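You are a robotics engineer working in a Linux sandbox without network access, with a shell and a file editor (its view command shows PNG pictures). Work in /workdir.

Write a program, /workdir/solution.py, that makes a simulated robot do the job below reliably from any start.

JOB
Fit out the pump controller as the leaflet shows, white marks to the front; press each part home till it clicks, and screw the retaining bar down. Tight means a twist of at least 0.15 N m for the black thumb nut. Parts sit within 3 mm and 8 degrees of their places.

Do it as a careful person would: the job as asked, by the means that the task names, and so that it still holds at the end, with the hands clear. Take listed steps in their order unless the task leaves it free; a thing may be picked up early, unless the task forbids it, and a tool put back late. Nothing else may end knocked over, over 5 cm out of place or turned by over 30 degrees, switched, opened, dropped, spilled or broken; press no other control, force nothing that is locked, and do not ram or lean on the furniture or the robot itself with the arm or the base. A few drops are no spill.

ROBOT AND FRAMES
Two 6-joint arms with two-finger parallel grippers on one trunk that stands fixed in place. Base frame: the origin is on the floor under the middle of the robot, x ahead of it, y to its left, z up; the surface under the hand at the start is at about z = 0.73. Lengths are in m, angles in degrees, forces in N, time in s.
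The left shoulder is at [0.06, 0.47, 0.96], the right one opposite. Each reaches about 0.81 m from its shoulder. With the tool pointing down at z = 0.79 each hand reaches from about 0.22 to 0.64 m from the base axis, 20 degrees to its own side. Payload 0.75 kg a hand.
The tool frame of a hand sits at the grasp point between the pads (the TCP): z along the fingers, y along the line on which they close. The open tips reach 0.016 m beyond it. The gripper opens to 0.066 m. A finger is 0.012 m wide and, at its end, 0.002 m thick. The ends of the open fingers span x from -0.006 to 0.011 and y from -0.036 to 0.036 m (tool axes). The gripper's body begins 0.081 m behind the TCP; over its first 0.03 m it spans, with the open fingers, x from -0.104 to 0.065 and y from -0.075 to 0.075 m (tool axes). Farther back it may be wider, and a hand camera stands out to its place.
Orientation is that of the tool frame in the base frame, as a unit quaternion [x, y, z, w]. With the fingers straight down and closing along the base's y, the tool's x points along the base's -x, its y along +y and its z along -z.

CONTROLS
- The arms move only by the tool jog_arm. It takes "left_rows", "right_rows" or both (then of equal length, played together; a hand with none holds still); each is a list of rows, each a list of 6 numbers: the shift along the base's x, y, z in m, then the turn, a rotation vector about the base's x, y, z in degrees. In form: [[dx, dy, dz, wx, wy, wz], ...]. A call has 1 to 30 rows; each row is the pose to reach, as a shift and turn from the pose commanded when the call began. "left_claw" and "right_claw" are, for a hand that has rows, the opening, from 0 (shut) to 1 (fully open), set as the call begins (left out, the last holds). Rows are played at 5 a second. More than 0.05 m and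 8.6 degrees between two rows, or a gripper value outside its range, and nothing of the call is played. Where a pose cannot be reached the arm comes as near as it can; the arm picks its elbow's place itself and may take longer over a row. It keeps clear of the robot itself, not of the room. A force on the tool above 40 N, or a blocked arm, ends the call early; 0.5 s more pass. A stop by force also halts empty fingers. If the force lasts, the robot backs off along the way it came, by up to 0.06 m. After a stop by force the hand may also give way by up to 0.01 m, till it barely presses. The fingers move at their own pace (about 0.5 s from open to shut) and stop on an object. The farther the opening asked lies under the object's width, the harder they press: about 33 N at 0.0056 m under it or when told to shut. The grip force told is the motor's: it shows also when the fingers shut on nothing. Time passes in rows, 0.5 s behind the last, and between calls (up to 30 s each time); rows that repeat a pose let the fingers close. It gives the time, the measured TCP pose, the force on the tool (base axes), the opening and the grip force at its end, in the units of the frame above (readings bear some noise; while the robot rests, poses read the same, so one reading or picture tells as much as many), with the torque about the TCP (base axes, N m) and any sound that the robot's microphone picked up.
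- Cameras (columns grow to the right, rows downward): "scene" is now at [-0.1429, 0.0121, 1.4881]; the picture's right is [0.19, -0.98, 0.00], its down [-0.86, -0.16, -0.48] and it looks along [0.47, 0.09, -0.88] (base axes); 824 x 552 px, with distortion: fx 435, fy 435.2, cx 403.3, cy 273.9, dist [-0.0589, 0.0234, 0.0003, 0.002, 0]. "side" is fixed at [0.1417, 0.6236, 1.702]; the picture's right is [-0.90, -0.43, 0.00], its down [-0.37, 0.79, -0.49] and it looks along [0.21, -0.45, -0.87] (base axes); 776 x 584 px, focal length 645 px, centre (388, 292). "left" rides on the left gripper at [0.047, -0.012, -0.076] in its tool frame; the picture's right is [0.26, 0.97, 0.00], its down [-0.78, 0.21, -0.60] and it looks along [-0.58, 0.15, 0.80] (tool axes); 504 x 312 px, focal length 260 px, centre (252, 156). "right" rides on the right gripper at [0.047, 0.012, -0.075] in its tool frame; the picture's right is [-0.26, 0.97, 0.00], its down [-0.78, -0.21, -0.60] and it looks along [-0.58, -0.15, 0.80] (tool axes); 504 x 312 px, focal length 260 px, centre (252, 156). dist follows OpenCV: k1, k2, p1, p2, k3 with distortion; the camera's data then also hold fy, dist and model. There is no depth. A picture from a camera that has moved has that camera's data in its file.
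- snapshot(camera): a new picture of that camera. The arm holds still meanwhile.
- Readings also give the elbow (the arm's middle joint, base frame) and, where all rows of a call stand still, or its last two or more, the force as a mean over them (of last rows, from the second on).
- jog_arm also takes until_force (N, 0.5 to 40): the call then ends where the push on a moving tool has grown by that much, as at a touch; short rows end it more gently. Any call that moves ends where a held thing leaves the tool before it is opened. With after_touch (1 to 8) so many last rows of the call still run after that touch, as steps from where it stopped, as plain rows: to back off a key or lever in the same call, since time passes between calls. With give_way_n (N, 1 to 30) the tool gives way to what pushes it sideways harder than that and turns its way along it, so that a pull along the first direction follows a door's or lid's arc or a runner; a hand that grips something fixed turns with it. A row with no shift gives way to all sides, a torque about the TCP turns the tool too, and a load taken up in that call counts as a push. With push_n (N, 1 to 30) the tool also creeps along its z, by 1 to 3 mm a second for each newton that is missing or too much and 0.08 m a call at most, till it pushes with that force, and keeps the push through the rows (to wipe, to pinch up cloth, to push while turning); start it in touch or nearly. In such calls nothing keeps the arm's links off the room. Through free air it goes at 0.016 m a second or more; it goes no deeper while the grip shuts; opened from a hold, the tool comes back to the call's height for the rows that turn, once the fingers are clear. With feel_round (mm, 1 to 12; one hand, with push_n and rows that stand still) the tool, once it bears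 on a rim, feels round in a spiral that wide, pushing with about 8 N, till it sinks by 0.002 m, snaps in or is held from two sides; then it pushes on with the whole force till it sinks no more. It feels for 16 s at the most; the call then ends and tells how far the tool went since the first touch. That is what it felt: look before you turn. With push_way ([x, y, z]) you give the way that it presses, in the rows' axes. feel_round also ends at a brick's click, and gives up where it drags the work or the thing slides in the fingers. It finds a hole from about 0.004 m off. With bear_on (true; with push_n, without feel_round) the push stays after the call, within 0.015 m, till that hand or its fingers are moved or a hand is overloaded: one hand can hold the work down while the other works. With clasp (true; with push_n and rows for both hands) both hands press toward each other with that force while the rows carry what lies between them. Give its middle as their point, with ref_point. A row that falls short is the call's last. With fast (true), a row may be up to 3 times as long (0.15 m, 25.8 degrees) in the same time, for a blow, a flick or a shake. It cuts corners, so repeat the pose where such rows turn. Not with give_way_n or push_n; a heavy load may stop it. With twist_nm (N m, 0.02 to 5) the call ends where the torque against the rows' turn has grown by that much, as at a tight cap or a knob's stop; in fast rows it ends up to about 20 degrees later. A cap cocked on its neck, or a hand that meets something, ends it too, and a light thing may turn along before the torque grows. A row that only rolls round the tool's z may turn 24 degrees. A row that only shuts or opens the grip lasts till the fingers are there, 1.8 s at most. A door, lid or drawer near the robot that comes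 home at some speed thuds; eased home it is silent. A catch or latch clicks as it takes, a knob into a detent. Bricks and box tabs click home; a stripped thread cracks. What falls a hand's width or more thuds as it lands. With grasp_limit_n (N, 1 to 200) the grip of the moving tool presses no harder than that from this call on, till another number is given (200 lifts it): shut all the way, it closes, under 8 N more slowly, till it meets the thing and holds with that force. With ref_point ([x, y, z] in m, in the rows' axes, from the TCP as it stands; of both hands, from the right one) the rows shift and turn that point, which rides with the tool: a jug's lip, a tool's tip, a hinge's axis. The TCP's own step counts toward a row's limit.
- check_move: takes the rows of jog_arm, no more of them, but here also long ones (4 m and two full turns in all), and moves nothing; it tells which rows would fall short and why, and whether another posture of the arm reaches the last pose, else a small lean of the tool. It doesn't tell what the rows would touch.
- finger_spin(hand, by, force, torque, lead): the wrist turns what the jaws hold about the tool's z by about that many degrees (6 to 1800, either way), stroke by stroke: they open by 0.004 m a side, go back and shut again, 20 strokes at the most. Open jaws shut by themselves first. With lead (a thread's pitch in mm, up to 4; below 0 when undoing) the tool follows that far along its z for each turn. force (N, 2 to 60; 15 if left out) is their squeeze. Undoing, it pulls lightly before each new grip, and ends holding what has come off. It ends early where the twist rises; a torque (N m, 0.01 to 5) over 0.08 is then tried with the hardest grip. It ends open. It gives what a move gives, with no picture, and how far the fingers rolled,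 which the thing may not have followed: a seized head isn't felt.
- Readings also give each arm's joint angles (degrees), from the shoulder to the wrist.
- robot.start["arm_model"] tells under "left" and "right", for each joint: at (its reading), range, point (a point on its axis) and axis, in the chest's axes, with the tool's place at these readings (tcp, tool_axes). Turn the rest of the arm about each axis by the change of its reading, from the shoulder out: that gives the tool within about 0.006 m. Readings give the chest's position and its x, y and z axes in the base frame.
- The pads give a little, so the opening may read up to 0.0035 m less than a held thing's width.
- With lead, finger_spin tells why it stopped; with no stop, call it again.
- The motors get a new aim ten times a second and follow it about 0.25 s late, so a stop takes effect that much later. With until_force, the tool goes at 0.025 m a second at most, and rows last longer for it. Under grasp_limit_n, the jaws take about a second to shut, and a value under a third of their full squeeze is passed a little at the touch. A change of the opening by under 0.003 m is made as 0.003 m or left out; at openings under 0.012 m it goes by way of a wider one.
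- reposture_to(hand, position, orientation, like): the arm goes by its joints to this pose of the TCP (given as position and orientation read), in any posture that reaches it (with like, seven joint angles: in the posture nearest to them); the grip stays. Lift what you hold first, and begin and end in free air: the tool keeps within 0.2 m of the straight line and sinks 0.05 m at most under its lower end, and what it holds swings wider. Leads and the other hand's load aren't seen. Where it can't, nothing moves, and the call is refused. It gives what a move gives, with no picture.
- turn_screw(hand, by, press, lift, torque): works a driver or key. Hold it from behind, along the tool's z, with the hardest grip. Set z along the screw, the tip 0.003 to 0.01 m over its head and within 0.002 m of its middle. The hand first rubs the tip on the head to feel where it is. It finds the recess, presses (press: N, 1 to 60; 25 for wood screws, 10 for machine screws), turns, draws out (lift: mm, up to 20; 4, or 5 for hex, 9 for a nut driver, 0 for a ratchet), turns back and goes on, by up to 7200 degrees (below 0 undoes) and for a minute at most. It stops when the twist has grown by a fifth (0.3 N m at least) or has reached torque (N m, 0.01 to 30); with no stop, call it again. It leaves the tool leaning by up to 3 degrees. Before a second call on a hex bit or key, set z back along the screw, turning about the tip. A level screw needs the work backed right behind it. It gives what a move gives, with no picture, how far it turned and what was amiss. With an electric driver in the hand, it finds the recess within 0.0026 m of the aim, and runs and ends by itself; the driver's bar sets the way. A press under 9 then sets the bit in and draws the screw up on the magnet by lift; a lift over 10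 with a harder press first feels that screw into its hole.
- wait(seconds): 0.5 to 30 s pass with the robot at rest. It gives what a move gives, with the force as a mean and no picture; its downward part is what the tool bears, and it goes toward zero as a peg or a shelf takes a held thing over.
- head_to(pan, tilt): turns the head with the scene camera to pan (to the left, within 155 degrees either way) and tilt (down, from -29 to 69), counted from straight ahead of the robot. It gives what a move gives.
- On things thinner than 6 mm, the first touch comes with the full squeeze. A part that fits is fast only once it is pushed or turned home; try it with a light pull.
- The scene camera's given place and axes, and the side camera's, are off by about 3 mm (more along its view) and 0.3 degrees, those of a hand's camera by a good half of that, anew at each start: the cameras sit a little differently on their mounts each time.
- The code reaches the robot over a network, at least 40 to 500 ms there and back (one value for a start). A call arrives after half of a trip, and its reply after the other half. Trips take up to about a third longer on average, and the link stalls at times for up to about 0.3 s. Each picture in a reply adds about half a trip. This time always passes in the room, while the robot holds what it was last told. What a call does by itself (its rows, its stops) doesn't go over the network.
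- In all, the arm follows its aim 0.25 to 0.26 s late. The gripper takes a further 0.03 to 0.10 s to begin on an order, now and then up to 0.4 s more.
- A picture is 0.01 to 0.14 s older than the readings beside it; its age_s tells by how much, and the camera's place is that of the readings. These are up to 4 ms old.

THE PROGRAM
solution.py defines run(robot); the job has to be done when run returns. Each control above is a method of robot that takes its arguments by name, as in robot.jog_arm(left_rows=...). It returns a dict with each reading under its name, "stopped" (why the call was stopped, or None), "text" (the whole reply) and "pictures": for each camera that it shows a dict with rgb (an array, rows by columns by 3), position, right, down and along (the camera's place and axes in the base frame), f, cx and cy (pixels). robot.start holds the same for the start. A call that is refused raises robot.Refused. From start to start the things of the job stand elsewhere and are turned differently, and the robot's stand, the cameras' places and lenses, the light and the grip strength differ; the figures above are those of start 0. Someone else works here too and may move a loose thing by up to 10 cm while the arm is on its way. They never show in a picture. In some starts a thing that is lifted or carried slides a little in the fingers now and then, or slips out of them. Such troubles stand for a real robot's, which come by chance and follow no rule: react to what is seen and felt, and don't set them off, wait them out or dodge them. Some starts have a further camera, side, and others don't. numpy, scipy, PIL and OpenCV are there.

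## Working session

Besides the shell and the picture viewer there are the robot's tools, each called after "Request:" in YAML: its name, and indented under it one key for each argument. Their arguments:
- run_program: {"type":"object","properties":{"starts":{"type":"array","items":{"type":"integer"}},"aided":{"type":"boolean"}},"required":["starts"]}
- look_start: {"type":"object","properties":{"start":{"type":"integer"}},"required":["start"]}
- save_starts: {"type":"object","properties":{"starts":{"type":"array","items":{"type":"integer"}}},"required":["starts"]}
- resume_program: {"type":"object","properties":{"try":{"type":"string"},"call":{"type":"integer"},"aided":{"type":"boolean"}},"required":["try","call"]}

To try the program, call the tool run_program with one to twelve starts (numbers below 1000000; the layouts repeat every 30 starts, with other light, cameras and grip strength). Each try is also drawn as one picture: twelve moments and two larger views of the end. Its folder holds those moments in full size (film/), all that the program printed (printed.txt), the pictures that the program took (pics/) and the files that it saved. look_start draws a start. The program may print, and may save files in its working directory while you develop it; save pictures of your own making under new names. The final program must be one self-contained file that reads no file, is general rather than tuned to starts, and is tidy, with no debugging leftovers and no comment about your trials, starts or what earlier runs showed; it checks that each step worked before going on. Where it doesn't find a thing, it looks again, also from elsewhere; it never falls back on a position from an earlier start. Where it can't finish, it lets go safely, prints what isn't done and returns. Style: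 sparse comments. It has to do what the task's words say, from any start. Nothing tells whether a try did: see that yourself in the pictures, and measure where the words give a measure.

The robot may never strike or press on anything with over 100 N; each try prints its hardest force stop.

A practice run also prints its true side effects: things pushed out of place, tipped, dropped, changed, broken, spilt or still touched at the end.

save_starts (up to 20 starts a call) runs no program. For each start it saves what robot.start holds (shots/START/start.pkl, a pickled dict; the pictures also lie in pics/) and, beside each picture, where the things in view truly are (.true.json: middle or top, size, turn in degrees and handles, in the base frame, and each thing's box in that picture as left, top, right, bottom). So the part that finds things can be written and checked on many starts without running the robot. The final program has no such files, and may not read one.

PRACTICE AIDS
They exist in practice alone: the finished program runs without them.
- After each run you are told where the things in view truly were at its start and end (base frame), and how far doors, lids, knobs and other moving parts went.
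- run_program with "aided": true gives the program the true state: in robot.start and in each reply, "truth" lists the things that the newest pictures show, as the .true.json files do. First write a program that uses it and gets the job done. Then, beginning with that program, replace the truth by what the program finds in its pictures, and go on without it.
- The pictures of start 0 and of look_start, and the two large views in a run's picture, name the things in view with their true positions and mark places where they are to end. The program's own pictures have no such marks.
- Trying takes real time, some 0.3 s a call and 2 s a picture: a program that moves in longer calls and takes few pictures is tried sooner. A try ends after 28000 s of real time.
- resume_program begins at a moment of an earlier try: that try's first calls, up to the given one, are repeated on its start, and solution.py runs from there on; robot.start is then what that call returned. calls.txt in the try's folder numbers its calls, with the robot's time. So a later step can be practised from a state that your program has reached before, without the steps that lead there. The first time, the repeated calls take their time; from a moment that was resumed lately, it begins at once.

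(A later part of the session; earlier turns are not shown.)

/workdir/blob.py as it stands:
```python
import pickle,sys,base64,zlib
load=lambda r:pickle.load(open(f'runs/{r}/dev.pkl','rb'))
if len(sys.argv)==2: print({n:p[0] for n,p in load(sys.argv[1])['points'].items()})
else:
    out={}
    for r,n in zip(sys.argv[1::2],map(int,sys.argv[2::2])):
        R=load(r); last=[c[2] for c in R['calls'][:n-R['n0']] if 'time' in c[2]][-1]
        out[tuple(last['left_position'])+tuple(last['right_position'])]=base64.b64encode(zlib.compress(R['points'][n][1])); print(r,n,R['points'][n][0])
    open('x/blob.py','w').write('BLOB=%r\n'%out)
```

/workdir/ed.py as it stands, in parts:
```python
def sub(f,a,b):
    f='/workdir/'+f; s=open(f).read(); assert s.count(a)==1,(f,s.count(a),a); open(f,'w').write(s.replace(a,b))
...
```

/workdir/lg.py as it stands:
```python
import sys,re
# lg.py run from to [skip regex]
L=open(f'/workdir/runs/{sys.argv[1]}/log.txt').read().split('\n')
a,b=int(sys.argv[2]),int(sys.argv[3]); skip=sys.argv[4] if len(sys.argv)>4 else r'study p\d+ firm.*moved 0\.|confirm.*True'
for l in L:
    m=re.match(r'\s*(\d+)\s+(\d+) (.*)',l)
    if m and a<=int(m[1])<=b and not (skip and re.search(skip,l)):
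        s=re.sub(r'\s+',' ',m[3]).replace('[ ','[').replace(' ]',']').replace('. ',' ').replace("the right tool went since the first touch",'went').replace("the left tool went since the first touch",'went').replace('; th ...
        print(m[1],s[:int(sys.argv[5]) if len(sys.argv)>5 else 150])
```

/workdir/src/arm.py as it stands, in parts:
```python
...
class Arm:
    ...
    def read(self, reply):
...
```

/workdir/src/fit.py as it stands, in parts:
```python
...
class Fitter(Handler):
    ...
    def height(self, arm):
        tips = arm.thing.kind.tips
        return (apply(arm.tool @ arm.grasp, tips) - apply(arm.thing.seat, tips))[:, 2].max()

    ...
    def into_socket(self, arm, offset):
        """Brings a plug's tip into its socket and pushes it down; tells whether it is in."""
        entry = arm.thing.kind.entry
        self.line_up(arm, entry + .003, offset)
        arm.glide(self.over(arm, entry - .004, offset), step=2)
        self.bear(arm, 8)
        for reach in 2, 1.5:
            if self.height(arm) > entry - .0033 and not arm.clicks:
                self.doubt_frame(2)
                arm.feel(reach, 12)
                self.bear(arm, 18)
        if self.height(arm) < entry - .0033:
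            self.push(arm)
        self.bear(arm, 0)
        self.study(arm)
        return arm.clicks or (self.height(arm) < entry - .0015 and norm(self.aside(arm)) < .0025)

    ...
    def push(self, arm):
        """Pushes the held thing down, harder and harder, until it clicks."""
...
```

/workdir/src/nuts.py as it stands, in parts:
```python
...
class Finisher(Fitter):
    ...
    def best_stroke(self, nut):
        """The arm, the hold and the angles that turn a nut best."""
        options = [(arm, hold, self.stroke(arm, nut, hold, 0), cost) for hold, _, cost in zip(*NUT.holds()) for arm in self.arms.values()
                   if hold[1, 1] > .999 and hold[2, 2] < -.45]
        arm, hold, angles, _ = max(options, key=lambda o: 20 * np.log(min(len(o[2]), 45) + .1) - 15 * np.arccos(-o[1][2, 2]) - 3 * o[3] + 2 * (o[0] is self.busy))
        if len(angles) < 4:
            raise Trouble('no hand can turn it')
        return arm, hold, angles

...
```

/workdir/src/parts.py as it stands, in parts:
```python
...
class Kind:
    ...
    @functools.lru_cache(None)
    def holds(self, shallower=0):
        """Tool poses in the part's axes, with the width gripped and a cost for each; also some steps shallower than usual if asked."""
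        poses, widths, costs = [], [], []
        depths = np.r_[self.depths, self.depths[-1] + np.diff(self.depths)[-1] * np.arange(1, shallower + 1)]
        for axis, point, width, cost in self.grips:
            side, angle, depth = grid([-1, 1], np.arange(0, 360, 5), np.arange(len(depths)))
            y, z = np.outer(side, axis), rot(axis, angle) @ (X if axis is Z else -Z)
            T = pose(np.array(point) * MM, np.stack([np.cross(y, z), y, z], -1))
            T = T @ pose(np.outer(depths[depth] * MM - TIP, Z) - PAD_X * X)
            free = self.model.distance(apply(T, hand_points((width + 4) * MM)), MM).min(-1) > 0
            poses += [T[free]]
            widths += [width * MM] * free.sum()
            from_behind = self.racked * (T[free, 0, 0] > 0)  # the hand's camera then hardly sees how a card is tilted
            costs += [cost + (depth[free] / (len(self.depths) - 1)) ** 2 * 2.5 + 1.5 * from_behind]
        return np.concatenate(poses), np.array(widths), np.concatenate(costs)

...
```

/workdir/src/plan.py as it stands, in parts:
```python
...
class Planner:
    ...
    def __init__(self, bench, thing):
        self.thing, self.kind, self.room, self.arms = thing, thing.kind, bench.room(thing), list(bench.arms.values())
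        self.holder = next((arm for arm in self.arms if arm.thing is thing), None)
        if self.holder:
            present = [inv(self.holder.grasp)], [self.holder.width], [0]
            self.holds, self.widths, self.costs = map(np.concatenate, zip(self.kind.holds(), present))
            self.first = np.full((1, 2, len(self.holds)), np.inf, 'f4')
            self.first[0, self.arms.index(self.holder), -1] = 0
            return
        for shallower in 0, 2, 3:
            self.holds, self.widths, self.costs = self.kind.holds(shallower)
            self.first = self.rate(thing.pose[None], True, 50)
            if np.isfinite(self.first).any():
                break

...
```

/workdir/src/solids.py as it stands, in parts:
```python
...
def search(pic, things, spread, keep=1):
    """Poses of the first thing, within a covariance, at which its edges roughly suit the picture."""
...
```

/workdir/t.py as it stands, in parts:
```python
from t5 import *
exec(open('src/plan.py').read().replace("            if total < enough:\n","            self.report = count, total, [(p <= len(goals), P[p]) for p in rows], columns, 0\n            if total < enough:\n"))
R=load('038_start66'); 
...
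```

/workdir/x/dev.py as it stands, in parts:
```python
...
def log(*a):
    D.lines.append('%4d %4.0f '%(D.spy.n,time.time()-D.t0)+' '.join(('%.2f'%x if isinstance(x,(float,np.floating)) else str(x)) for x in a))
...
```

```bash
cd /workdir && python - <<'E'
import glob,re
for f in sorted(glob.glob('runs/04*/log.txt')+glob.glob('runs/05*/log.txt')):
    L=open(f).read().split('\n'); name=''
    for i,l in enumerate(L):
        if '## point over' in l: name=l.split('over ')[1]; i0=i
        if ' IN ' in l and any(k in name for k in('plug','relay','supply')):
            seg=L[i0:i]
            snap=any('snap' in s for s in seg)
            if not snap:
                b=[s for s in seg if ' bear ' in s or ' feel ' in s]
                hs=[re.search(r'\[([^\]]*)\]',s).group(1).split() for s in b]
                after=[]
                for s in L[i+1:]:
                    if '## point done' in s or '## point over' in s: after.append(s.split('point ')[1][:4]); break
                    if 'POKED' in s: after.append('P'+s.split()[-1])
                    if ' rise ' in s: after.append(re.sub(r'.*(plug|relay|module) ','',s).split()[0])
                print(f[5:17],name[:10],' '.join(('F' if ' feel ' in s else 'b'+s.split()[3])+':'+h[2] for s,h in zip(b,hs)),'|',re.sub(r' +',' ',l.split('IN')[1]),'|',*after)
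E
```

```text
050_start67/ grey plug b8:7.3 F:6.1 b18:6. F:5.5 b18:5.7 b0:5.6 |  True [ 0.2 0.2 5.2 1.4 1.2 -0.9] | 4.26 P0 4.10 P0 4.37 P1 0.55 done
050_start74/ green plug b8:6.5 F:4.2 b18:4.2 b18:4.2 b26:2.7 b26:2.8 b34:2.8 b0:2.7 |  True [-0.2 0.5 2.6 0.2 0.2 -0.1] | 2.31 P1 0 done
050_start74/ rear relay b8:7.3 F:6.7 b18:6. F:5.6 b18:5.5 b0:5.5 |  True [-0.1 0.1 5.2 -0.2 -0.3 -0.1] | 5.05 P0 2.41 P1 1.22 done
050_start77/ green plug b8:7.9 F:7.9 b18:8. F:8. b18:7.8 b0:11.9 |  False [ 2.8 -1.9 11.7 -0.8 -0.5 0.8] | over
050_start77/ green plug b8:6.9 F:6.9 b18:7.1 F:7. b18:6.6 b0:9. |  False [ 1.2 -1.8 9.2 -0.6 -0.4 0.5] | over
050_start78/ front rela b8:7.3 F:5.7 b18:5.7 F:5.5 b18:5.3 b0:4.8 |  True [ 0.3 -0.7 5. 0.2 -0.2 -0.9] | 5.03 P0 None None None over
050_start78/ front rela b8:9. F:7.7 b18:6.1 F:5.5 b18:5.4 b0:5.3 |  True [ 0.4 -0.4 5.4 -0.2 0.2 0.2] | 5.11 P0 None None None over
```

```bash
cd /workdir && cat x/next.py; python blob.py 050_start74 | head -12;  python blob.py 050_start67 | head -8; python - <<'E'
import glob,re
for f in sorted(glob.glob('runs/050*/log.txt')):
    L=open(f).read().split('\n'); name=''
    for i,l in enumerate(L):
        if '## point over' in l: name=l.split('over ')[1]; i0=i
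        if ' IN ' in l and any(k in name for k in('plug','relay','supply')):
            seg=L[i0:i]
            b=[s for s in seg if ' bear ' in s or ' feel ' in s]
            hs=[re.search(r'\[([^\]]*)\]',s).group(1).split() for s in b]
            print(f[14:16],name[:10].ljust(10),' '.join(('F' if ' feel ' in s else 'b'+s.split()[3])+':'+h[2]+'*'*('snap' in s) for s,h in zip(b,hs)))
E
```

```text
def run(robot):
    b=None
    try:
        b=begin(robot,Job)
        for t in [t for t in b.things if not t.done][:1]: b.install(t)
    except Trouble as e: log('FAILED',e)
    except Exception: log('CRASH',traceback.format_exc()[-700:].replace('\n','|'))
    end()
{30: 'surveyed', 57: 'over green plug', 75: 'released', 88: 'done green plug', 115: 'over grey plug', 133: 'released', 134: 'done grey plug', 168: 'over rear relay', 192: 'released', 219: 'done rear relay', 244: 'over front relay', 260: 'released', 261: 'done front relay', 286: 'over supply module', 308: 'released', 309: 'done supply module', 323: 'over red card', 346: 'released', 347: 'done red card', 359: 'over yellow card', 372: 'released', 373: 'done yellow card', 387: 'over blue card', 414: 'released', 415: 'done blue card', 428: 'over black card', 447: 'released', 448: 'done black card', 460: 'over orange card', 476: 'released', 477: 'done orange card', 489: 'over retaining bar', 505: 'released', 506: 'done retaining bar', 515: 'over left thumb nut', 533: 'released', 633: 'done left thumb nut', 645: 'over right thumb nut', 661: 'released', 752: 'done right thumb nut', 753: 'end'}
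{29: 'surveyed', 57: 'over green plug', 81: 'released', 82: 'done green plug', 112: 'over grey plug', 136: 'released', 175: 'done grey plug', 217: 'over rear relay', 240: 'released', 241: 'done rear relay', 266: 'over front relay', 293: 'released', 294: 'done front relay', 305: 'over supply module', 327: 'released', 328: 'done supply module', 342: 'over red card', 364: 'released', 365: 'done red card', 383: 'over yellow card', 395: 'released', 396: 'done yellow card', 417: 'over blue card', 444: 'released', 445: 'done blue card', 464: 'over black card', 479: 'released', 480: 'done black card', 493: 'over orange card', 508: 'released', 509: 'done orange card', 521: 'over retaining bar', 541: 'released', 542: 'done retaining bar', 569: 'over left thumb nut', 587: 'released', 741: 'done left thumb nut', 755: 'over right thumb nut', 774: 'released', 879: 'done right thumb nut', 880: 'end'}
62 green plug b8:6.4 F:4.7 b18:4.5 b18:4.3 b26:0.4* b0:0.3
62 grey plug  b8:6.7 F:5.2 b18:3.4 b18:1.6 b18:-0.2* b0:-0.2
62 rear relay b8:7.1 F:4.5 b18:4.2 b18:4.2 b26:3. b26:0.7* b0:0.5
62 front rela b8:7.7 F:6.7 b18:3.2 b18:2.9 b26:0.8* b0:0.8
62 supply mod b8:1.9 b18:1.4 b26:0.6* b0:0.2
64 green plug b8:6.3 F:5.2 b18:4.9 b18:4.9 b26:0.6* b0:0.6
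64 grey plug  b8:6.4 F:4.4 b18:4.3 b18:4.2 b26:0.3* b0:0.3
64 rear relay b8:6.8 F:4.7 b18:4.5 b18:4.4 b26:-0.1* b0:-0.2
64 front rela b8:8.3 F:5.9 b18:3.3 b18:0.6* b0:0.7
64 supply mod b8:1.1 b18:0.8 b26:0.6 b34:-0.7* b0:-0.5
65 green plug b8:6.7 F:5.1 b18:5. F:4.6 b18:4.6 b18:4.4 b26:0.7* b0:0.6
65 grey plug  b8:6.4 F:4.5 b18:4.5 b18:4.5 b26:1.2* b0:1.1
65 rear relay b8:6.8 F:4.8 b18:4.7 b18:4.5 b26:4.2 b34:0.7* b0:0.7
65 front rela b8:8.7 F:5.9 b18:5.2 F:4.6 b18:4.5 b18:4.4 b26:4.3 b34:1.* b0:0.9
65 supply mod b8:1.7 b18:1.2 b26:0.3* b0:0.3
67 green plug b8:8.6 F:5.5 b18:4.3 b18:4.3 b26:0.5* b0:0.6
67 grey plug  b8:7.3 F:6.1 b18:6. F:5.5 b18:5.7 b0:5.6
67 rear relay b8:6.9 F:5.5 b18:2.4 b18:2.1* b0:2.
67 front rela b8:7.1 F:6.2 b18:5.2 F:4.7 b18:4.6 b18:4.6 b26:4.3 b34:1.* b0:1.1
67 supply mod b8:4.2 b18:1.6 b18:1.5 b26:-0.1* b0:0.
68 green plug b8:5. F:3. b18:-0.* b0:-0.2
68 grey plug  b8:6. F:4.3 b18:4.2 b18:4.1 b26:0.2* b0:-0.4
68 rear relay b8:6.4 F:5.1 b18:4.9 b18:4.7 b26:1.6* b0:0.5
68 front rela b8:6.4 F:4.9 b18:5. b18:4.8 b26:0.6* b0:0.4
68 supply mod b8:1.7 b18:1.4 b26:0.3* b0:0.1
72 green plug b8:5.8 F:4.2 b18:3.9 b18:3.9 b26:3.3 b34:-0.7* b0:-0.4
72 grey plug  b8:6. F:3.4 b18:3.1 b18:3.1 b26:-0.4* b0:-0.2
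72 rear relay b8:6.6 F:4.1 b18:3.8 b18:3.7 b26:0.3* b0:0.5
72 front rela b8:6.9 F:5.3 b18:5. b18:4.8 b26:1.4* b0:0.2
72 supply mod b8:7.8 F:1. b18:0.4 b18:0.5 b26:0.1 b34:-0.9* b0:-0.5
73 green plug b8:6.2 F:4.3 b18:4.2 b18:4.2 b26:1.3* b0:1.
73 grey plug  b8:6. F:4.5 b18:2.1 b18:-0.2* b0:-0.3
73 rear relay b8:7.3 F:5.2 b18:5.1 F:4.8 b18:4.6 b18:4.7 b26:1.1* b0:0.9
73 front rela b8:6.7 F:5. b18:4.9 b18:5. b26:1.2* b0:1.1
73 supply mod b8:1.9 b18:1.7 b26:0.8* b0:0.3
74 green plug b8:6.5 F:4.2 b18:4.2 b18:4.2 b26:2.7 b26:2.8 b34:2.8 b0:2.7
74 grey plug  b8:6.1 F:3.8 b18:3.8 b18:0.9* b0:0.4
74 rear relay b8:7.3 F:6.7 b18:6. F:5.6 b18:5.5 b0:5.5
74 front rela b8:7.2 F:5.6 b18:5.3 F:4.9 b18:4.8 b18:4.9 b26:4.7 b34:1.1* b0:0.9
74 supply mod b8:0.3 b18:-0.2 b26:-1.2* b0:-1.5
75 green plug b8:6.4 F:4.1 b18:3.9 b18:3.8 b26:3.7 b34:0.1* b0:0.1
75 grey plug  b8:7.5 F:6.3 b18:2.7 b18:0.1* b0:0.2
75 rear relay b8:7.4 F:4.8 b18:1.6* b0:1.
75 front rela b8:8.5 F:8.4 b18:8.4 F:6.4 b18:2.9 b18:2.2 b26:0.5* b0:0.6
75 supply mod b8:6.7 F:1.4 b18:1.4 b18:0.5* b0:0.4
76 green plug b8:6.8 F:4.7 b18:1.5* b0:0.2
76 grey plug  b8:6.1 F:3.5 b18:1.4 b18:-0.2* b0:-0.4
77 green plug b8:7.9 F:7.9 b18:8. F:8. b18:7.8 b0:11.9
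77 green plug b8:6.9 F:6.9 b18:7.1 F:7. b18:6.6 b0:9.
77 green plug b8:7.1 F:6.1 b18:6.1 F:3.2 b18:0.4* b0:0.3
77 grey plug  b8:6.2 F:4.5 b18:4.5 b18:4.4 b26:0.* b0:-0.4
77 rear relay b8:6.3 F:5.2 b18:5.2 F:4.9 b18:4.9 b18:4.6 b26:4.3 b34:0.5* b0:0.
77 front rela b8:5.8 F:4.9 b18:2.5 b18:0.7* b0:0.6
77 supply mod b8:2.2 b18:2.1 b26:2.3 b34:1.5* b0:0.6
78 green plug b8:8.1 F:7.4 b18:4.9 b18:4.7 b26:4.5 b34:0.9* b0:0.7
78 grey plug  b8:6. F:5.1 b18:5.1 F:4.7 b18:4.6 b18:4.6 b26:0.6* b0:0.6
78 rear relay b8:7.6 F:6. b18:5.8 F:5.5 b18:4.9 b18:4.8 b26:4.6 b34:1.5* b0:1.5
78 front rela b8:7.3 F:5.7 b18:5.7 F:5.5 b18:5.3 b0:4.8
78 front rela b8:9. F:7.7 b18:6.1 F:5.5 b18:5.4 b0:5.3
78 front rela b8:4.2 b18:4.3 b26:1.3* b0:1.3
78 supply mod b8:2.2 b18:1.2 b18:0.3* b0:0.1
```

```bash
cd /workdir && export OMP_NUM_THREADS=1 && python - <<'E'
from ed import *
sub('src/fit.py','''        if self.height(arm) < entry - .0033:
            self.push(arm)''','''        if self.height(arm) < entry - .0022:
            self.push(arm)''')
sub('src/parts.py','def holds(self, shallower=0):','def holds(self, shallower):')
sub('src/nuts.py','NUT.holds()','NUT.holds(0)')
sub('src/plan.py','self.kind.holds()','self.kind.holds(0)')
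E
python blob.py 050_start78 240 050_start74 168 050_start67 112 050_start76 117 && python build.py x/dev.py x/blob.py x/next.py
```

```text
050_start78 240 over front relay
050_start74 168 over rear relay
050_start67 112 over grey plug
050_start76 117 done grey plug
2232 lines
```

Request:
resume_program:
  try: "050_start78"
  call: 240

```text
start 78: the program ran to its end; ended at 589 s after 28 calls; force stops 0; side effects: none; picture: runs/051_start78/film.png
truly, at the start (base frame, m): retaining bar middle [0.287, 0.41, 0.756], turned -90.0 degrees; red plug-in card middle [0.417, 0.364, 0.793], turned -90.0 degrees; yellow plug-in card middle [0.417, 0.499, 0.793], turned -90.0 degrees; blue plug-in card middle [0.417, 0.411, 0.793], turned 90.0 degrees; black plug-in card middle [0.417, 0.319, 0.793], turned -90.0 degrees; orange plug-in card middle [0.417, 0.454, 0.793], turned -90.0 degrees; supply module middle [0.54, -0.261, 0.758], turned 0.0 degrees; amber relay middle [0.318, -0.13, 0.75], turned 170.0 degrees; amber relay middle [0.375, -0.252, 0.75], turned -43.0 degrees; green terminal plug middle [0.405, -0.171, 0.748], turned 37.0 degrees; grey terminal plug middle [0.282, 0.023, 0.748], turned 115.0 degrees; black thumb nut middle [0.327, -0.195, 0.747], turned 10.0 degrees; black thumb nut middle [0.252, -0.169, 0.747], turned -151.0 degrees; controller frame middle [0.392, 0.1, 0.807], turned -90.0 degrees; controller kit board middle [0.362, 0.1, 0.745], turned -90.0 degrees
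truly, at the end (base frame, m): retaining bar middle [0.287, 0.41, 0.756], turned -90.0 degrees; red plug-in card middle [0.417, 0.364, 0.793], turned -90.0 degrees; yellow plug-in card middle [0.417, 0.499, 0.793], turned -90.0 degrees; blue plug-in card middle [0.417, 0.412, 0.793], turned 90.0 degrees; black plug-in card middle [0.417, 0.319, 0.793], turned -90.0 degrees; orange plug-in card middle [0.417, 0.454, 0.793], turned -90.0 degrees; supply module middle [0.542, -0.261, 0.757], turned 0.0 degrees; amber relay middle [0.392, -0.042, 0.788], turned -90.0 degrees; amber relay middle [0.444, -0.042, 0.788], turned -90.0 degrees; green terminal plug middle [0.337, 0.025, 0.779], turned -90.0 degrees; grey terminal plug middle [0.337, -0.035, 0.779], turned -90.0 degrees; black thumb nut middle [0.327, -0.195, 0.747], turned 10.0 degrees; black thumb nut middle [0.252, -0.169, 0.747], turned -151.0 degrees; controller frame middle [0.392, 0.1, 0.807], turned -90.0 degrees; controller kit board middle [0.362, 0.1, 0.745], turned -90.0 degrees; yellow measuring lead middle [0.662, -0.372, 0.732]
268 calls 160 s
```

Request:
resume_program:
  try: "050_start76"
  call: 117

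```text
start 76: the program ran to its end; ended at 355 s after 48 calls; force stops 0; side effects: none; picture: runs/052_start76/film.png
truly, at the start (base frame, m): retaining bar middle [0.287, 0.41, 0.756], turned -90.0 degrees; red plug-in card middle [0.417, 0.364, 0.793], turned -90.0 degrees; yellow plug-in card middle [0.417, 0.499, 0.793], turned -90.0 degrees; blue plug-in card middle [0.417, 0.411, 0.793], turned 90.0 degrees; black plug-in card middle [0.417, 0.319, 0.793], turned -90.0 degrees; orange plug-in card middle [0.417, 0.454, 0.793], turned -90.0 degrees; supply module middle [0.362, -0.36, 0.756], turned -90.0 degrees; amber relay middle [0.399, -0.211, 0.75], turned -150.0 degrees; amber relay middle [0.26, -0.208, 0.75], turned -7.0 degrees; green terminal plug middle [0.339, -0.166, 0.748], turned -155.0 degrees; grey terminal plug middle [0.326, -0.228, 0.748], turned 100.0 degrees; black thumb nut middle [0.342, -0.122, 0.747], turned -174.0 degrees; black thumb nut middle [0.244, 0.024, 0.747], turned 99.0 degrees; controller frame middle [0.392, 0.1, 0.807], turned -90.0 degrees; controller kit board middle [0.362, 0.1, 0.745], turned -90.0 degrees; controller leaflet middle [0.707, 0.328, 0.863], turned -90.0 degrees
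truly, at the end (base frame, m): retaining bar middle [0.287, 0.41, 0.756], turned -90.0 degrees; red plug-in card middle [0.417, 0.363, 0.793], turned -90.0 degrees; yellow plug-in card middle [0.417, 0.498, 0.793], turned -90.0 degrees; blue plug-in card middle [0.417, 0.412, 0.793], turned 90.0 degrees; black plug-in card middle [0.417, 0.318, 0.793], turned -90.0 degrees; orange plug-in card middle [0.417, 0.453, 0.793], turned -90.0 degrees; supply module middle [0.362, -0.361, 0.756], turned -90.0 degrees; amber relay middle [0.444, -0.042, 0.788], turned -90.0 degrees; amber relay middle [0.26, -0.208, 0.75], turned -7.0 degrees; green terminal plug middle [0.337, 0.025, 0.779], turned -90.0 degrees; grey terminal plug middle [0.337, -0.035, 0.779], turned -90.0 degrees; black thumb nut middle [0.342, -0.122, 0.747], turned -174.0 degrees; black thumb nut middle [0.244, 0.024, 0.747], turned 99.0 degrees; controller frame middle [0.392, 0.1, 0.807], turned -90.0 degrees; controller kit board middle [0.362, 0.1, 0.745], turned -90.0 degrees; blue antistatic t-shirt middle [0.835, -0.017, 0.779], its own corners (two of the hem, then the upper outer ends) [[0.743, -0.026, 0.74], [0.845, 0.002, 0.737], [0.754, -0.146, 0.747], [0.767, 0.042, 0.736]], the middle of its top edge [0.943, -0.049, 0.74], 12% lying open
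165 calls 182 s
```

Request:
resume_program:
  try: "050_start67"
  call: 112

```text
start 67: the program ran to its end; ended at 338 s after 27 calls; force stops 0; side effects: none; picture: runs/053_start67/film.png
truly, at the start (base frame, m): retaining bar middle [0.287, 0.41, 0.756], turned -90.0 degrees; red plug-in card middle [0.417, 0.364, 0.793], turned -90.0 degrees; yellow plug-in card middle [0.417, 0.499, 0.793], turned -90.0 degrees; blue plug-in card middle [0.417, 0.411, 0.793], turned 90.0 degrees; black plug-in card middle [0.417, 0.319, 0.793], turned -90.0 degrees; orange plug-in card middle [0.417, 0.454, 0.793], turned -90.0 degrees; supply module middle [0.472, -0.319, 0.772], turned 88.0 degrees; amber relay middle [0.345, -0.197, 0.75], turned 95.0 degrees; amber relay middle [0.243, -0.23, 0.75], turned -21.0 degrees; green terminal plug middle [0.268, -0.146, 0.748], turned 146.0 degrees; grey terminal plug middle [0.281, -0.038, 0.748], turned 65.0 degrees; black thumb nut middle [0.328, -0.149, 0.747], turned 16.0 degrees; black thumb nut middle [0.397, -0.134, 0.747], turned 8.0 degrees; controller frame middle [0.392, 0.1, 0.807], turned -90.0 degrees; controller kit board middle [0.362, 0.1, 0.745], turned -90.0 degrees; controller leaflet middle [0.707, 0.328, 0.863], turned -90.0 degrees
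truly, at the end (base frame, m): retaining bar middle [0.287, 0.41, 0.756], turned -90.0 degrees; red plug-in card middle [0.417, 0.363, 0.793], turned -90.0 degrees; yellow plug-in card middle [0.417, 0.498, 0.793], turned -90.0 degrees; blue plug-in card middle [0.417, 0.412, 0.793], turned 90.0 degrees; black plug-in card middle [0.417, 0.318, 0.793], turned -90.0 degrees; orange plug-in card middle [0.417, 0.453, 0.793], turned -90.0 degrees; supply module middle [0.472, -0.319, 0.772], turned 88.0 degrees; amber relay middle [0.345, -0.198, 0.75], turned 95.0 degrees; amber relay middle [0.244, -0.23, 0.75], turned -21.0 degrees; green terminal plug middle [0.337, 0.025, 0.779], turned -90.0 degrees; grey terminal plug middle [0.337, -0.036, 0.779], turned -91.0 degrees; black thumb nut middle [0.328, -0.149, 0.747], turned 16.0 degrees; black thumb nut middle [0.397, -0.134, 0.747], turned 8.0 degrees; controller frame middle [0.392, 0.1, 0.807], turned -90.0 degrees; controller kit board middle [0.362, 0.1, 0.745], turned -90.0 degrees
139 calls 160 s
```

```bash
cd /workdir && for r in 051_start78 053_start67 052_start76; do echo $r; python lg.py $r 0 2000 | cut -c1-150 | grep -v frame; done; grep -h turned runs/050_start*/log.txt | wc -l; for s in 62 64 65 67 68 72 73 74 75 77 78; do echo -n "$s: "; grep -E "turned|point done (left|right)|stroke" runs/050_start$s/log.txt | awk '{ if ($3=="turned") printf "%s", ($5=="STOP"?"S":"."); else if ($3=="stroke") printf " %s%.0f ", substr($4,1,1), $5; else printf " |"}'; echo; done
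```

```text
051_start78
240 plan front relay 0 0.54 R w28 c0.0 -1>1(seat)
242 ## point over front relay
254  lined [0.8 0.5 11.5 0.1 -0.1 -0.]
256  bear 8 [0.5 -0.1 8.4 0 0 0.1] [-5.5 -8.1 1.4] 
257  feel [0.8 -0.6 7.5 -0.1 -0.3 -0.3] [4.9 4.6 9.8] ['went: [0.0001, -0.0004, -0.001]']
258  bear 18 [0.9 -0.6 7.4 -0 -0.3 0.] [-9.1 -12.9 13.1] 
259  feel [1 -0.5 6.2 -0.1 -0.3 -0.4] [-4.6 -10.6 7.6] ['went: [0.0001, 0.0, -0.0012]']
260  bear 18 [0.8 -1.3 5.2 -0.2 -0.2 -0.3] [3.1 3.1 16.7] 
261  bear 18 [0.8 -1.2 5 -0.2 0 -0.2] [1.8 1.5 18.6] 
262  bear 26 [0.8 -1.1 1.1 0 0.2 -0.4] [3.5 5.2 22.3] ['heard: snap']
262  pushed 1 [0.8 -1.1 1.1 0 0.2 -0.4]
263  bear 0 [0.8 -1 0.9 0 0.1 -0.4] [-2.1 -1.6 -0.6] 
264  IN 1 [0.4 -0.7 1.1 0 0.4 -0.4]
267 ## point released
268  rise p6 front relay 1.20 0.71 [0.3 -0.4 1.2 1.3 0.3 -0.4]
268 ## point done front relay
268 ## point end
053_start67
112 plan grey plug 0 4.26 R w31 c0.0 -1>30(seat)
114 ## point over grey plug
125  lined [-0.1 -0.1 11.3 -0.1 0.1 -0.1]
127  bear 8 [0.4 0.3 6.7 0.3 0 -0.4] [8.4 8.2 9.] 
128  feel [0.5 0.3 5.6 0.6 -0.3 -0.4] [-10.6 -12 12.3] ['went: [0.0, 0.0001, -0.001]']
129  bear 18 [0.3 -0.2 5.2 -0.1 0.1 0.8] [6.5 9.2 17.] 
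130  feel [1.1 -1 5.1 -3 1.8 2.8] [4.5 20 11.5] ['went: [0.0013, 0.0011, -0.0006]']
131  bear 18 [1.5 -0 3.5 1.1 0.4 -0.6] [1.8 2.7 15.5] 
132  bear 18 [1.7 -0.1 3.5 0.5 -0 -0.3] [-15.4 -15.3 17.1] 
133  bear 26 [1.4 -0.5 1.1 -0.1 -0.3 0.5] [2.7 5.2 21.7] ['heard: snap']
133  pushed 1 [1.4 -0.5 1.1 -0.1 -0.3 0.5]
134  bear 0 [1.2 -0.5 1.4 0.3 0.8 -0.4] [1.7 1.9 -1.9] 
135  IN 1 [0.2 -0.1 1.4 0.4 0.8 -1.1]
138 ## point released
139  rise p6 grey plug 0.93 0.37 [0.1 -0.1 0.9 0.5 0.7 -0.2]
139 ## point done grey plug
139 ## point end
052_start76
117 plan rear relay 1500 17.44 R w28 c5.6 45>45(-112,-240 up) R w28 c0.0 5>5(seat)
125 picked True 26.70 33.10
125 plan rear relay 1200 7.27 R w28 c0.0 -1>44(-112,-240 up) R w28 c0.0 5>5(seat)
132  look p3 False 0.59 177 0.34
132 plan rear relay 0 1.13 R w28 c0.0 5>5(seat)
139 picked True 26.70 32.70
139 plan rear relay 0 0.74 R w28 c0.0 -1>5(seat)
141 ## point over rear relay
154  lined [0.3 0.3 11 0.1 -0 -0.]
156  bear 8 [1.2 0.8 7.2 -0 -0.2 -0.1] [-10.4 -12.2 7.5] 
157  feel [1.6 0.5 5.1 0.1 -0.4 -0.4] [-3.4 -3.4 10.2] ['went: [0.0002, -0.0004, -0.0022]']
158  bear 18 [1.3 -0.4 2.8 -0.1 -0.1 0.3] [1.7 2.1 13.5] 
159  bear 18 [1.2 -0.1 0.6 0.1 0.2 0.3] [3.4 1.4 16.1] ['heard: snap']
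159  pushed 1 [1.2 -0.1 0.6 0.1 0.2 0.3]
160  bear 0 [1.2 0.3 0.4 -0.1 -0.1 0.4] [6.3 10.2 5.3] 
161  IN 1 [-0.2 -0.3 0.7 -0.2 0.3 0.3]
164 ## point released
165  rise p12 rear relay 0.50 0.73 [-0.2 -0.1 0.5 0.3 -0.4 0.]
165 ## point done rear relay
165 ## point end
259
62:  l0 ..............SS | l0 .........SSS |
64:  l0 .............SS | l0 ............SSS |
65:  l0 ......SSS | l0 ........SS |
67:  l0 ..................SS | l0 ...........SS |
68:  l0 ........SSS | l0 ........SS |
72:  l0 .......SSS | l0 ........SS |
73:  l0 .......SSS | l0 ........SSS |
74:  l0 ...........SS | l0 ........SSS |
75:  l0 ........SSS | l0 .......SSS |
77:  l0 ........SSS | l0 ..........SSS |
78:  l0 .......SS | l0 .......SS |
```

```bash
cd /workdir && for s in 62 67 78; do grep -E "turned|rise .*nut|point done (left|right)" runs/050_start$s/log.txt | cut -c1-140 | grep -B8 "point done" | cut -c6-; echo; done
```

```text
2703   rise p163 left thumb nut 0 0.58 [-0.   0.4 -0.5 -0.3  0.1  0.1]
2722   turned 0.30 - hand 66  gap 21.3>21.3 tz 0.01 [-0.  -0.  -0.5] [-6.2  3.1  0. ] 33.10 
2728   rise p164 left thumb nut 0 0.58 [ 0.   0.1 -0.3  0.1  0.1 -0. ]
2749   turned 0.30 - hand 64  gap 22.0>22.0 tz 0.20 [ 0.3  0.5 -0.6] [-5.1  1.6  0.7] 32.40 
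2755   rise p165 left thumb nut 0 0.58 [-0.   0.4 -0.5 -0.5  0.2 -0. ]
2769   turned 0.30 STOP hand 15  gap 21.7>21.7 tz -0.14 [-0.1  0.3 -0.5] [ 3.2 -1.7  0.6] 33.00 
2775   rise p166 left thumb nut 0 0.60 [-0.   0.2 -0.5 -0.2  0.5 -0.1]
2794   turned 0.30 STOP hand 22  gap 21.3>20.9 tz -0.08 [ 0.1  0.2 -1.6] [-0.8  0.9  1.5] 33.00 
2802 ## point done left thumb nut

3251   rise p184 right thumb nut 0.14 0.59 [-0.1  0.2  0.1 -0.3  0.4  0. ]
3270   turned 0.30 - hand 66  gap 22.0>22.0 tz 0.07 [0.9 0.1 0.8] [-8.8  8.7  0.8] 33.20 
3276   rise p185 right thumb nut 0 0.60 [-0.   0.3 -0.2  0.   0.4 -0. ]
3292   turned 0.30 STOP hand 37  gap 21.7>21.7 tz -0.13 [0.3 0.4 0. ] [-6.1  5.3  0.2] 33.10 
3298   rise p186 right thumb nut 0.04 0.64 [-0.   0.2  0.   0.4  0.2 -0. ]
3307   turned 0.30 STOP hand 4  gap 22.0>22.4 tz -0.33 [-0.1  0.3  0.6] [-5.4  5.3 -2.5] 32.80 
3312   rise p187 right thumb nut 0 0.60 [-0.   0.1 -0.   0.1  0.2  0. ]
3321   turned 0.30 STOP hand 4  gap 22.0>22.0 tz -0.29 [-0.3  0.2  0.2] [-5.   5.7 -3.5] 32.60 
3327 ## point done right thumb nut

2937   rise p181 left thumb nut 0 0.50 [ 0.   0.1 -1.  -0.1  0.3  0. ]
2955   turned 0.30 - hand 66  gap 21.7>21.7 tz 0.04 [ 0.4 -1.1  0.8] [-6.6  2.6  1. ] 33.20 
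2960   rise p182 left thumb nut 0 0.53 [ 0.1  0.2 -1.2 -0.3  0.   0. ]
2984   turned 0.30 - hand 65  gap 22.0>22.0 tz 0.17 [1.1 0.5 0.2] [-6.1  2.9  1.7] 32.90 
2990   rise p183 left thumb nut 0 0.53 [ 0.2  0.1 -1.1 -0.4  0.5  0. ]
3005   turned 0.30 STOP hand 20  gap 21.3>20.8 tz -0.12 [-0.1  0.9 -0. ] [-0.6 -0.1  0. ] 33.00 
3009   rise p184 left thumb nut 0 0.49 [ 0.1  0.2 -1.1 -0.8  0.7  0. ]
3024   turned 0.30 STOP hand 26  gap 22.2>20.8 tz -0.08 [0.3 0.8 0.3] [-2.   1.   0.5] 32.60 
3031 ## point done left thumb nut

3502   rise p204 right thumb nut 0 0.54 [ 0.1  0.2 -0.3  0.1  0.2  0.1]
3522   turned 0.30 - hand 66  gap 20.8>20.8 tz 0.00 [ 1.3  0.3 -1.4] [-4.7  5.3  0. ] 33.20 
3527   rise p205 right thumb nut 0 0.54 [ 0.   0.3 -0.3  0.2  0.6  0. ]
3550   turned 0.30 - hand 64  gap 22.2>21.7 tz 0.23 [ 1.9  1.6 -1.5] [-4.4  5.5 -0.9] 33.10 
3555   rise p206 right thumb nut 0 0.54 [ 0.   0.1 -0.3  0.2  0.3  0.1]
3565   turned 0.30 STOP hand 8  gap 22.0>22.0 tz -0.18 [0.8 0.1 0. ] [-4.9  5.5 -0.8] 33.10 
3569   rise p207 right thumb nut 0 0.56 [ 0.1  0.3 -0.4  0.4  0.3  0.1]
3580   turned 0.30 STOP hand 4  gap 21.5>21.3 tz -0.07 [0.3 0.9 0.1] [-0.3 -0.7  1. ] 33.40 
3586 ## point done right thumb nut

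2897   rise p198 left thumb nut 1.76 0.55 [ 0.1  0.4  1.8 -0.2  0.2  0. ]
2929   turned 0.30 - hand 324  gap 21.9>21.8 tz 0.02 [0.7 0.3 1.2] [ 9.  -5.9 -0.1] 33.00 
2942   rise p199 left thumb nut 1.18 0.56 [ 0.1  0.4  1.2 -0.3  0.5  0. ]
2969   turned 0.30 - hand 256  gap 22.2>20.8 tz 0.33 [ 0.   0.5 -0.1] [ 5.3 -3.  -1.3] 33.40 
2979   rise p200 left thumb nut 0.56 0.57 [ 0.1  0.4  0.6 -0.5  0.1  0. ]
2988   turned 0.30 STOP hand 9  gap 22.1>22.1 tz -0.13 [ 0.2  0.2 -0.3] [0.  1.1 0. ] 32.90 
2992   rise p201 left thumb nut 0.34 0.62 [-0.   0.5  0.3 -0.5  0.6  0. ]
2999   turned 0.30 STOP hand 1  gap 21.4>21.1 tz -0.10 [ 0.2 -0.4  1. ] [-0.8 -0.1  0.1] 32.40 
3004 ## point done left thumb nut

3291   rise p216 right thumb nut 1.66 0.60 [-0.1  0.   1.7  0.2  0.4 -0.1]
3321   turned 0.30 - hand 324  gap 22.2>22.1 tz 0.01 [ 0.1 -0.4 -0.3] [  9.9 -12.2  -0.4] 32.80 
3332   rise p217 right thumb nut 1.26 0.64 [-0.1  0.   1.3  0.6  0.3 -0. ]
3359   turned 0.30 - hand 275  gap 22.2>20.8 tz 0.29 [-0.6 -0.5  2.5] [  6.9 -10.    0.7] 32.70 
3370   rise p218 right thumb nut 0.89 0.62 [-0.2  0.1  0.9  0.9  0.5 -0.1]
3378   turned 0.30 STOP hand 12  gap 21.3>20.6 tz -0.43 [-0.5  0.9  0.3] [ 7.  -6.2  4.9] 33.50 
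3383   rise p219 right thumb nut 0.27 0.67 [0.  0.2 0.3 0.4 0.1 0. ]
3394   turned 0.30 STOP hand 13  gap 21.9>20.8 tz -0.23 [-0.3 -0.9  0. ] [ 5.6 -6.7  4.8] 33.20 
3402 ## point done right thumb nut
```

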